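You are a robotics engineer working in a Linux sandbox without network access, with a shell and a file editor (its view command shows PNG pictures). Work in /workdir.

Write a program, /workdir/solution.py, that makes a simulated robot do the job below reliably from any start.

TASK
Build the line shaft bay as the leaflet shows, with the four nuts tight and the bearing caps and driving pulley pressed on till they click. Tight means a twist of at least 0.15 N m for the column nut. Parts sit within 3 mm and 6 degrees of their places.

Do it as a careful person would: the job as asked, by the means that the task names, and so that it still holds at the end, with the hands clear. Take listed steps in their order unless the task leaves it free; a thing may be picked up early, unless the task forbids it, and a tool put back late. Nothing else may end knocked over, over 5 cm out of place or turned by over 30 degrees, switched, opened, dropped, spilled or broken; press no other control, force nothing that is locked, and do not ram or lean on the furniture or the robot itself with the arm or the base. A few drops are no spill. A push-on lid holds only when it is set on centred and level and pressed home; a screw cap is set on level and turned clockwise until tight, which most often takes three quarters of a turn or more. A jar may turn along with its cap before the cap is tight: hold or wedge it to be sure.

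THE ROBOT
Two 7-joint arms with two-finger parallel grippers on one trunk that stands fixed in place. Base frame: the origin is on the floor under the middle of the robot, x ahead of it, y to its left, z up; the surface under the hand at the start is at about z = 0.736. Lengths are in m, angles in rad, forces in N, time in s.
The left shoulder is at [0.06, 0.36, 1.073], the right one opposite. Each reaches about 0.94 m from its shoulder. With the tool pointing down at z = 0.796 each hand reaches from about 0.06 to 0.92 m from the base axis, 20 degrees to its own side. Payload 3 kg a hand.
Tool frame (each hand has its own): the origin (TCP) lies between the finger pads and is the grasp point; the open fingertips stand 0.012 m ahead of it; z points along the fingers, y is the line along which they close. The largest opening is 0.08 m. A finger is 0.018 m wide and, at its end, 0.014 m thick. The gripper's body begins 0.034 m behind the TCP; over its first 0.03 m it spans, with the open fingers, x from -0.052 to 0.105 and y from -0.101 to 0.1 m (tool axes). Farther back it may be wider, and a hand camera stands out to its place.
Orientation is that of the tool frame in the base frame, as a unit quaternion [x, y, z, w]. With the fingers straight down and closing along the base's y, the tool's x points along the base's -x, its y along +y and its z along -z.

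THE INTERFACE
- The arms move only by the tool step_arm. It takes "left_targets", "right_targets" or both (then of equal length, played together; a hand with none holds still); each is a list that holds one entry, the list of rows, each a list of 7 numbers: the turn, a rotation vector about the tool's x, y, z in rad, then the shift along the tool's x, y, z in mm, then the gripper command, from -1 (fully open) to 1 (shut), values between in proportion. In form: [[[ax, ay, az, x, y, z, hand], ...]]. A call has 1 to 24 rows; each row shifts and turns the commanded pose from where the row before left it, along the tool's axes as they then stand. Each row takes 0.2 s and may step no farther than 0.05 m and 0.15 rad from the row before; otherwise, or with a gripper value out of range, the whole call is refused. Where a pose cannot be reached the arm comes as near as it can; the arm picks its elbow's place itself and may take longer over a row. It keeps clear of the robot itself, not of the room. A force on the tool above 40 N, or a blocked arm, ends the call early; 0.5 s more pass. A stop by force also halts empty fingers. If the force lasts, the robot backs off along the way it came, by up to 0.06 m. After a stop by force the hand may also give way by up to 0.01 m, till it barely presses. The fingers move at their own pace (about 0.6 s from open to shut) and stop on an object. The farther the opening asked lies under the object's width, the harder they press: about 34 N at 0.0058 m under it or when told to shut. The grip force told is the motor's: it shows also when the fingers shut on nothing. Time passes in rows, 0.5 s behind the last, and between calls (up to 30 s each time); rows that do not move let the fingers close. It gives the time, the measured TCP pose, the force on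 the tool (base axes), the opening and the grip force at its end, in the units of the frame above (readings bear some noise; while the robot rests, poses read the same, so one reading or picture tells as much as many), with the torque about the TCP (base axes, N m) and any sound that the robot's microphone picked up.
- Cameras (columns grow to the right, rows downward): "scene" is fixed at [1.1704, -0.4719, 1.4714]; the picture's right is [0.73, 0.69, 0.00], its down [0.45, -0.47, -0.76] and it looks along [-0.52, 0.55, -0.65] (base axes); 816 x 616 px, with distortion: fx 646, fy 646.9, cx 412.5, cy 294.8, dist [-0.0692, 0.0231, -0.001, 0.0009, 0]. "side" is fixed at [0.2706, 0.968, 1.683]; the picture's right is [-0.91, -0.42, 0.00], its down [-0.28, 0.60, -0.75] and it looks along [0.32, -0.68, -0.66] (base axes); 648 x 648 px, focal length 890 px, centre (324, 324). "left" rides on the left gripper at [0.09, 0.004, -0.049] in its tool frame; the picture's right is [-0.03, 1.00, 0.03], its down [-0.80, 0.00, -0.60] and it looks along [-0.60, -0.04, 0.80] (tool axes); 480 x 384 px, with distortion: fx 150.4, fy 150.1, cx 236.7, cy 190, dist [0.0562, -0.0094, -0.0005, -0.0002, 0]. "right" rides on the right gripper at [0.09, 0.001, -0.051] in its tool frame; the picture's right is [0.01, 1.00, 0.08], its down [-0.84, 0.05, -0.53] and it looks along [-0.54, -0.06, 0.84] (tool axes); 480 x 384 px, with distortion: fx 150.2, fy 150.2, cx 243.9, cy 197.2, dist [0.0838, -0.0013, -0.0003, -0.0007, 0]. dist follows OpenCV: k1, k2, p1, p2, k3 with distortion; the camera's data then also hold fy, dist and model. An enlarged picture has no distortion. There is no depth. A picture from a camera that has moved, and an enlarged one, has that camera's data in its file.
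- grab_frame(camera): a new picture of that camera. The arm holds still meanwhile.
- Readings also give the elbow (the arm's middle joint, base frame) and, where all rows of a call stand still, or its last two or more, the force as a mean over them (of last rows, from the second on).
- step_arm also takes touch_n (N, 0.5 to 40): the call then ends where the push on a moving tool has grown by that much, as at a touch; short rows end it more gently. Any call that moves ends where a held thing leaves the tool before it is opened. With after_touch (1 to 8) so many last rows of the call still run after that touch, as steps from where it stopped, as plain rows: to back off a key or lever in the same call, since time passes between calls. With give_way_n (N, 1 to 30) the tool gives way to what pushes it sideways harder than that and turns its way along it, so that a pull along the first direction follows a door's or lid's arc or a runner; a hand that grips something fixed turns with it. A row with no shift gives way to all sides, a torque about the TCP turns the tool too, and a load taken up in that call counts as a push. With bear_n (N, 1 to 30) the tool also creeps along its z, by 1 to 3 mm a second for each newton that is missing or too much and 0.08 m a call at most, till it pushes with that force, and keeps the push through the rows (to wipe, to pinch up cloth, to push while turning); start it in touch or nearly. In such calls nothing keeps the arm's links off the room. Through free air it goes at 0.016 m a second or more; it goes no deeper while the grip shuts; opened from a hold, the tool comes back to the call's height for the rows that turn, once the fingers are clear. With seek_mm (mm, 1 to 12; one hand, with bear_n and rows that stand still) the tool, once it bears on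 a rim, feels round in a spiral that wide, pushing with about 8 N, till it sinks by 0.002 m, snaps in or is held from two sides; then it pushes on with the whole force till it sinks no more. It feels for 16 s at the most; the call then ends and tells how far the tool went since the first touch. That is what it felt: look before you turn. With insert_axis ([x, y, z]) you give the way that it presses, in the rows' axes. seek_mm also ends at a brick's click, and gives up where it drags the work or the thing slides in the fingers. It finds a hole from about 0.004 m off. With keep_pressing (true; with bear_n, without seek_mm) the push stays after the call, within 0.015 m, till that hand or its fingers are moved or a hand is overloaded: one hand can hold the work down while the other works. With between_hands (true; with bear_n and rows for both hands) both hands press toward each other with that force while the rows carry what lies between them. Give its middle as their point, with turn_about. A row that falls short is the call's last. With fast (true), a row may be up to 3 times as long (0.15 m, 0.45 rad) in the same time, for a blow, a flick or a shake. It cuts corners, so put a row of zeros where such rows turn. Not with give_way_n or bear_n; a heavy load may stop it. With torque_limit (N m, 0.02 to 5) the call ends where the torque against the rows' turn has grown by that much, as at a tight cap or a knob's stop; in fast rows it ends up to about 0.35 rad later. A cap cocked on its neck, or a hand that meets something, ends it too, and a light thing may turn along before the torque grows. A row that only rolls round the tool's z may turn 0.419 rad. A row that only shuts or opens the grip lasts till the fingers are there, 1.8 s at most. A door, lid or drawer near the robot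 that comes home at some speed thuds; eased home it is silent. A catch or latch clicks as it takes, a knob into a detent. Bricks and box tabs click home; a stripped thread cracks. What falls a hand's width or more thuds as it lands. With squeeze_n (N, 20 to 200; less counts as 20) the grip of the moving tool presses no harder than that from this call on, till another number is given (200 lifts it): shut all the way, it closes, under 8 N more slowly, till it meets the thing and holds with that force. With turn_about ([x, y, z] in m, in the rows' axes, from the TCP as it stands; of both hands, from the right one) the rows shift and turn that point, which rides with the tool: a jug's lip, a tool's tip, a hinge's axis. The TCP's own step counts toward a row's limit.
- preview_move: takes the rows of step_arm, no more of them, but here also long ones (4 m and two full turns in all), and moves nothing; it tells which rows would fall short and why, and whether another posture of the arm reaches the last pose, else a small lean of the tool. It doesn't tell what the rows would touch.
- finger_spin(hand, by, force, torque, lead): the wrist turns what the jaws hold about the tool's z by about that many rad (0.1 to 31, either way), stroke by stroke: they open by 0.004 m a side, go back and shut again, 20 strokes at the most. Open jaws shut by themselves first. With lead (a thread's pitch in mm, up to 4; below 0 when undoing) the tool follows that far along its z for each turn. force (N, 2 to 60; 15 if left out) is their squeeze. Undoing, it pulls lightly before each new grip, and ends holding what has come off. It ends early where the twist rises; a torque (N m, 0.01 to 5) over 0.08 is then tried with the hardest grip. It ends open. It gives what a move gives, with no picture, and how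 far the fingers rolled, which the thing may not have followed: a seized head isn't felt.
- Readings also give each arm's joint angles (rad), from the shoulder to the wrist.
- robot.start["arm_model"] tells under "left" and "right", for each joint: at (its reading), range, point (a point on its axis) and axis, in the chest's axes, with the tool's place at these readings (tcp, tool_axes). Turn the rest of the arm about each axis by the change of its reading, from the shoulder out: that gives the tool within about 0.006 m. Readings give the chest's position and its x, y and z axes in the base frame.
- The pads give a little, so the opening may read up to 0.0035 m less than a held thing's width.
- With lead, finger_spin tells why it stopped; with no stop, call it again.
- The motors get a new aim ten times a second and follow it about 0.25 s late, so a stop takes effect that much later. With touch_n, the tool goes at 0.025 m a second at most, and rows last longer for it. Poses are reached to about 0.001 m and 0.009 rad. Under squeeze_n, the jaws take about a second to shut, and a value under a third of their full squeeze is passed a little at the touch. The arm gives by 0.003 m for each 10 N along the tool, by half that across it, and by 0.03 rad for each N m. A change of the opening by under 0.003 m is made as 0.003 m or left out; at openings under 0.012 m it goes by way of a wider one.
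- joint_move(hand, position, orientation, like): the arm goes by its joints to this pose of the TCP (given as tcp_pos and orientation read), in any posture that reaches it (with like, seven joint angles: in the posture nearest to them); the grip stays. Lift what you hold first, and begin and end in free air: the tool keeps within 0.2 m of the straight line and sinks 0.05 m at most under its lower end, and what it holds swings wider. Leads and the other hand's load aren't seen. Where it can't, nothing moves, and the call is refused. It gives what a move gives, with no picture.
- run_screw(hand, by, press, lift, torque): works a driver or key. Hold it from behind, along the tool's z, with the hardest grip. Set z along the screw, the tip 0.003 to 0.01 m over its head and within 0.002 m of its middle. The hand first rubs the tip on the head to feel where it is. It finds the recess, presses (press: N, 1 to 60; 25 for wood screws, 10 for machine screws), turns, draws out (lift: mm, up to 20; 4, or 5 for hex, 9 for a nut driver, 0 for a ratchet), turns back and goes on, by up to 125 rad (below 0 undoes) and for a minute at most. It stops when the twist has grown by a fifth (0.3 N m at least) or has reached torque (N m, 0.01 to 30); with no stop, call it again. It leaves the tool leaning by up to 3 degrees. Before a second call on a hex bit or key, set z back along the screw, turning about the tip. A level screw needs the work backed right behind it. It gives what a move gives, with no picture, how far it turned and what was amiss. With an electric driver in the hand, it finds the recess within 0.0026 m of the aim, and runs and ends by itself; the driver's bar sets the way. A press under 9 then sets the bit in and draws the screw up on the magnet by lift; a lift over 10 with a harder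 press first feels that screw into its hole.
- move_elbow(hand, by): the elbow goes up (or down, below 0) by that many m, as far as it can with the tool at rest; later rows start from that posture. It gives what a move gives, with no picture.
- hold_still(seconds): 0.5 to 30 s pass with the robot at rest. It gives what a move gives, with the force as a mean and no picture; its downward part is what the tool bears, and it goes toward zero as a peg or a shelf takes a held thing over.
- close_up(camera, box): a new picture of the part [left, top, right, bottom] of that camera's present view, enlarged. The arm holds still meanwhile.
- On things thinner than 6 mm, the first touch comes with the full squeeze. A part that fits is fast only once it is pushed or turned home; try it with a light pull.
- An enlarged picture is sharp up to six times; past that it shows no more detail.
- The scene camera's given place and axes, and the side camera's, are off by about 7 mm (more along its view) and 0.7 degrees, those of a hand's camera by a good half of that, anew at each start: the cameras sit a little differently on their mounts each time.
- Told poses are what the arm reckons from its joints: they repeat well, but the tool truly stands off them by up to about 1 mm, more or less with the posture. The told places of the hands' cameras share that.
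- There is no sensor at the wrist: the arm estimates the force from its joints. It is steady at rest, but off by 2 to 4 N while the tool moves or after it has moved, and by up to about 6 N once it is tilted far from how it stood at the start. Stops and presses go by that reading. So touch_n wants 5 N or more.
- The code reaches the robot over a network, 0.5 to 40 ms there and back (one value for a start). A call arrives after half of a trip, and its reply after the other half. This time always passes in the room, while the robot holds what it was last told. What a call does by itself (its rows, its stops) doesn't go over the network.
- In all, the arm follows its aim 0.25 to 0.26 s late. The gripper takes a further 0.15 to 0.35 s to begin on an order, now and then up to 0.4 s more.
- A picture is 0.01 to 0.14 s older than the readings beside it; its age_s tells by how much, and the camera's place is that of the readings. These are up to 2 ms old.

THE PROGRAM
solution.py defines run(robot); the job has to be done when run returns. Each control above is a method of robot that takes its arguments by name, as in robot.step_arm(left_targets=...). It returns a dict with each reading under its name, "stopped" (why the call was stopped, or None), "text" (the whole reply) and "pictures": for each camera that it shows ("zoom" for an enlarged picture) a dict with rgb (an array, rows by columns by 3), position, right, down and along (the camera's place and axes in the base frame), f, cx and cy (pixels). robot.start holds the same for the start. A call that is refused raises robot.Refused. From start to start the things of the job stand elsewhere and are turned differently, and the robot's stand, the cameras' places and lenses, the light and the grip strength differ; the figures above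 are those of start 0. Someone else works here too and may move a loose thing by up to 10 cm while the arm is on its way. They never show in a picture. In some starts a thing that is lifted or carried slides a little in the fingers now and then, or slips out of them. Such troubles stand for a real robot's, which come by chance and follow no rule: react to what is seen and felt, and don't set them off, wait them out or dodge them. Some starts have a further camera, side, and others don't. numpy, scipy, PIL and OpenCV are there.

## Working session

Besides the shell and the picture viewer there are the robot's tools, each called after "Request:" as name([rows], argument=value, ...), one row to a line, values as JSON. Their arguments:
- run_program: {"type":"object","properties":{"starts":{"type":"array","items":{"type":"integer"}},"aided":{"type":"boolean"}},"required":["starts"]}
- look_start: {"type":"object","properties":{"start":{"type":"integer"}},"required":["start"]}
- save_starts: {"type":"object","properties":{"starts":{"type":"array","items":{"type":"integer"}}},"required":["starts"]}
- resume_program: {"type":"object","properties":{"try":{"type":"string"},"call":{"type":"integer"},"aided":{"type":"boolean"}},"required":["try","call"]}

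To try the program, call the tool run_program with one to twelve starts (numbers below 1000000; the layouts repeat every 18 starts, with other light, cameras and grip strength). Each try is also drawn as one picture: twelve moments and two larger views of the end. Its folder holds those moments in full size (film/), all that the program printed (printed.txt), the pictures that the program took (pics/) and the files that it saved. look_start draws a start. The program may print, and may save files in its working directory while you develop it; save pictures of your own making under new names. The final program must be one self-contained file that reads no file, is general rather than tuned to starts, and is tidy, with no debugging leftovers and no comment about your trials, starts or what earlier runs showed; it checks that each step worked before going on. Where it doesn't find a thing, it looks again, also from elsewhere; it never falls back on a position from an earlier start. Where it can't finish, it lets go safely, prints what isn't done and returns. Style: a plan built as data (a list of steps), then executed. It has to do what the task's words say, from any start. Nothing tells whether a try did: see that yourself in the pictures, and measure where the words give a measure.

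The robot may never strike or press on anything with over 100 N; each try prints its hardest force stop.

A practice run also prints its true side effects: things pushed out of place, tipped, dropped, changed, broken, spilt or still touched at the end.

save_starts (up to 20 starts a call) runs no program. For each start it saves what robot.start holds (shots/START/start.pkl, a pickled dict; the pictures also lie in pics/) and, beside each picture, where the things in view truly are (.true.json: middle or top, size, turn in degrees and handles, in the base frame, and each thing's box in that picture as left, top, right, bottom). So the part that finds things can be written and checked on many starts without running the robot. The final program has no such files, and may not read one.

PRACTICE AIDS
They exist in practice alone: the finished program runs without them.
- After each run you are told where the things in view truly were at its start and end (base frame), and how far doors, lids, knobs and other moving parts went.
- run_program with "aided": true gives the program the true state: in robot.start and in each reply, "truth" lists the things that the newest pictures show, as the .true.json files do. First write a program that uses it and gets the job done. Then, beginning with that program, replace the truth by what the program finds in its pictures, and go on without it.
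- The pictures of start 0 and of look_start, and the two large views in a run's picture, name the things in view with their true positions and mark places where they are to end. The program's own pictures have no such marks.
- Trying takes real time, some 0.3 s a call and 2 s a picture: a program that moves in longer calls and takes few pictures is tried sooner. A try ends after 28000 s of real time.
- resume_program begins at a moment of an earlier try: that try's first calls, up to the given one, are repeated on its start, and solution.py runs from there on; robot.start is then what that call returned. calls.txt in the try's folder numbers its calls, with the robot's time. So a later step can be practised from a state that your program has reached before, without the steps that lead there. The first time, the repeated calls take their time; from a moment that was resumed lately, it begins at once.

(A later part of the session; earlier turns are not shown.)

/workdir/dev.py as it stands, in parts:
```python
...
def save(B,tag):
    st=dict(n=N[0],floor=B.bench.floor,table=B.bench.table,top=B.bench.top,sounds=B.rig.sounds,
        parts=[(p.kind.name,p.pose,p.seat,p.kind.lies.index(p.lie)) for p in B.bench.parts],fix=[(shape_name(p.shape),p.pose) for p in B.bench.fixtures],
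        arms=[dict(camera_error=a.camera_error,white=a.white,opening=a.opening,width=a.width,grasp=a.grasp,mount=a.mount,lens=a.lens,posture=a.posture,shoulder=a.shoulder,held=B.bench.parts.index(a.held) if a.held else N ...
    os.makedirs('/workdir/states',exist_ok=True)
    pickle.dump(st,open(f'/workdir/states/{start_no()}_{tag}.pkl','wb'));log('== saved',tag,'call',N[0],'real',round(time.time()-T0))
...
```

View /workdir/v/end062.png

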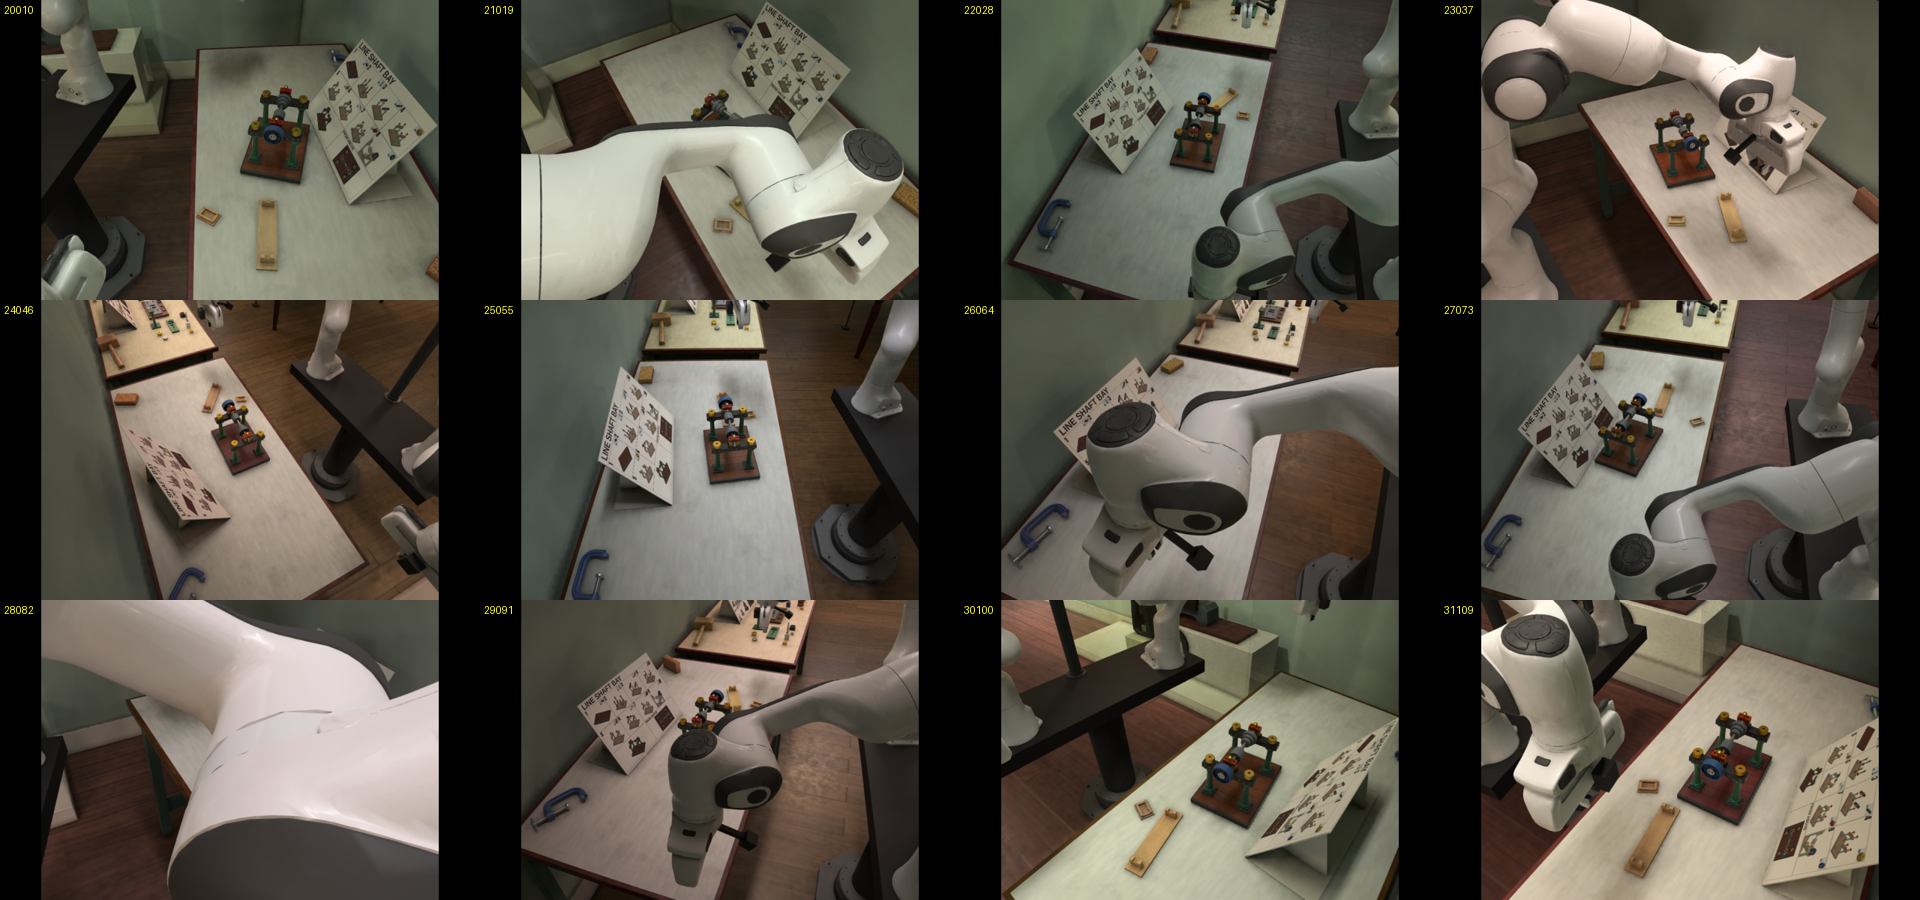

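```bash
cd /workdir && python3 - <<'P'
from PIL import Image, ImageDraw
import glob, os
M=Image.new('RGB',(1920,880))
for k,s in enumerate((21019,26064,28082)):
    d=f'runs/062_start{s}'
    im=Image.open(d+'/film.png').convert('RGB').crop((640,600,1280,1000)); ImageDraw.Draw(im).text((4,4),str(s),fill='yellow'); M.paste(im,(k*640,0))
    f=sorted(glob.glob(d+'/pics/*.png'),key=lambda p:int(os.path.basename(p).split('_')[0]))[-1]
    im=Image.open(f).convert('RGB'); im.thumbnail((640,480)); ImageDraw.Draw(im).text((4,4),os.path.basename(f),fill='yellow'); M.paste(im,(k*640,400))
M.save('v/end062b.png')
P
cmp main.py solution.py && cmp solution.py runs/062_start28082/solution.py && echo identical
cat runs/062_*/printed.txt | sed 's/^[a-z ]*: //' | sort | uniq -c; grep -l slipped runs/062_*/printed.txt | wc -l; grep -n "snap" solution.py
```

```text
identical
     12 The line shaft bay is built.
      1 the bearing is not where it was
      2 the bearing slipped out of the fingers
      2 the cap slipped out of the fingers
      2 the column slipped out of the fingers
      2 the fingers missed the nut
      1 the girder is not where it was
      1 the nut is not where it was
      6 the nut slipped out of the fingers
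      1 the pulley slipped out of the fingers
      1 the right arm fell short of its aim
5
824:        return any("snap" in sound or "click" in sound for sound in self.sounds)
1892:    def snap_on(self, kind, seat):
2050:    *[(f"{name} cap", Builder.snap_on, KINDS["cap"], shift(x, 0, CHEEK_Z)) for name, x in FRAMES.items()],
```

View /workdir/v/end062b.png

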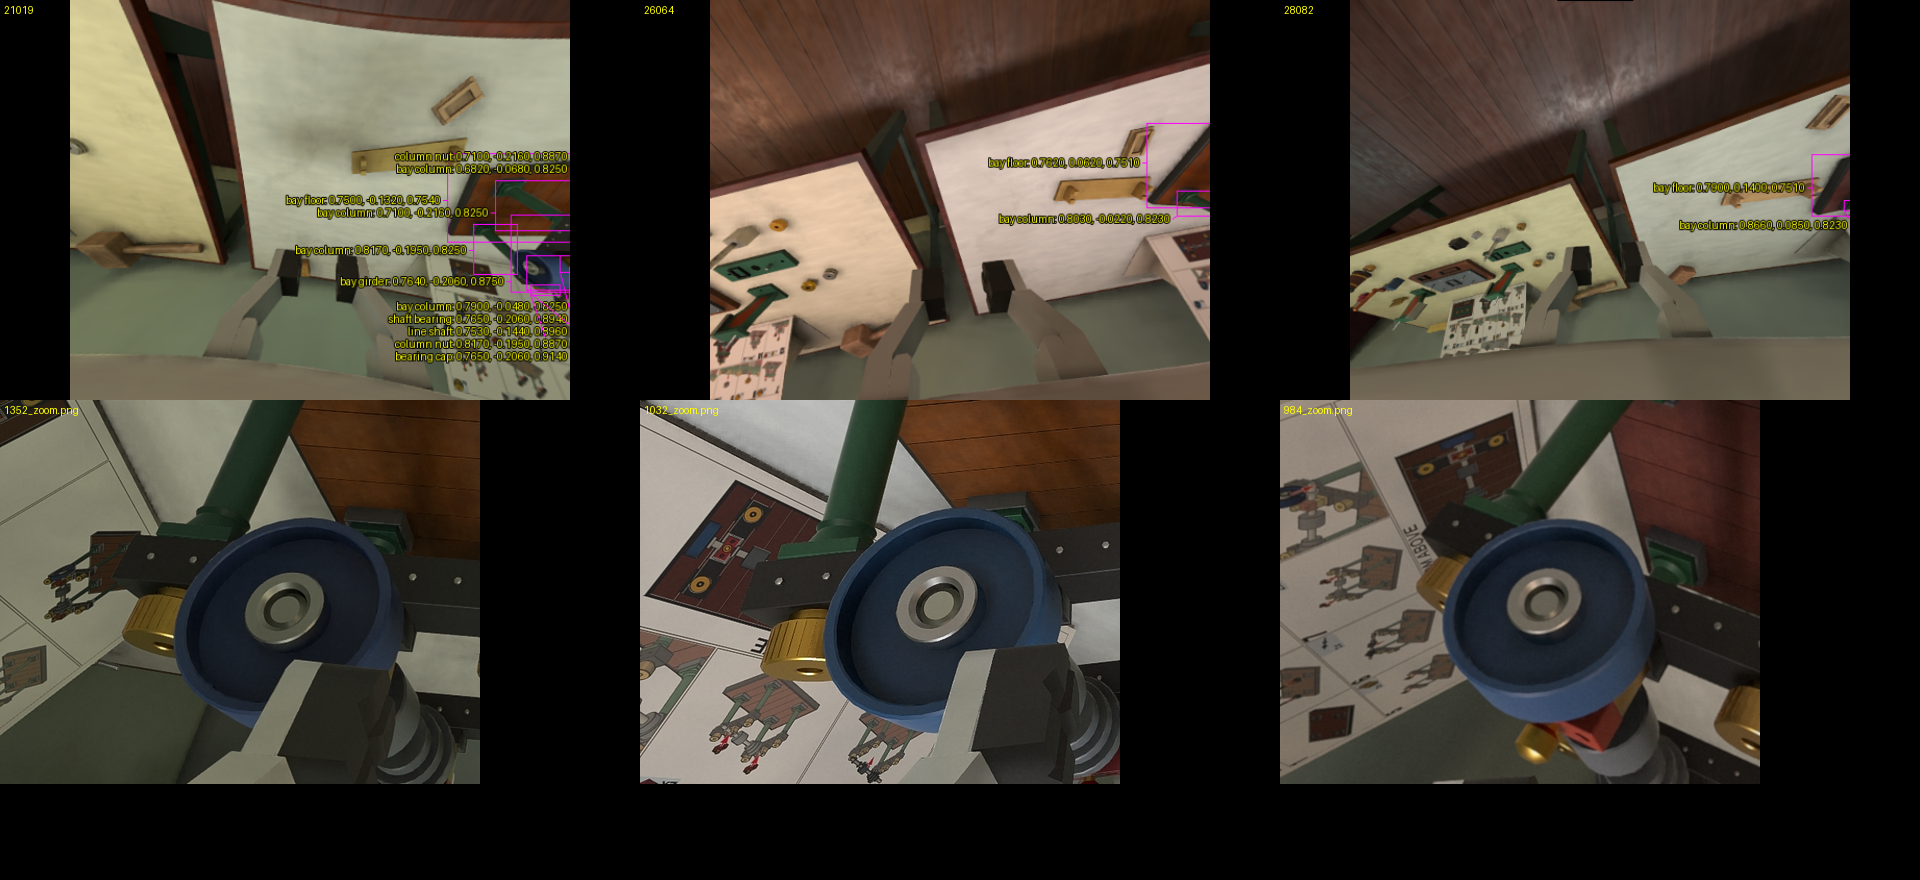

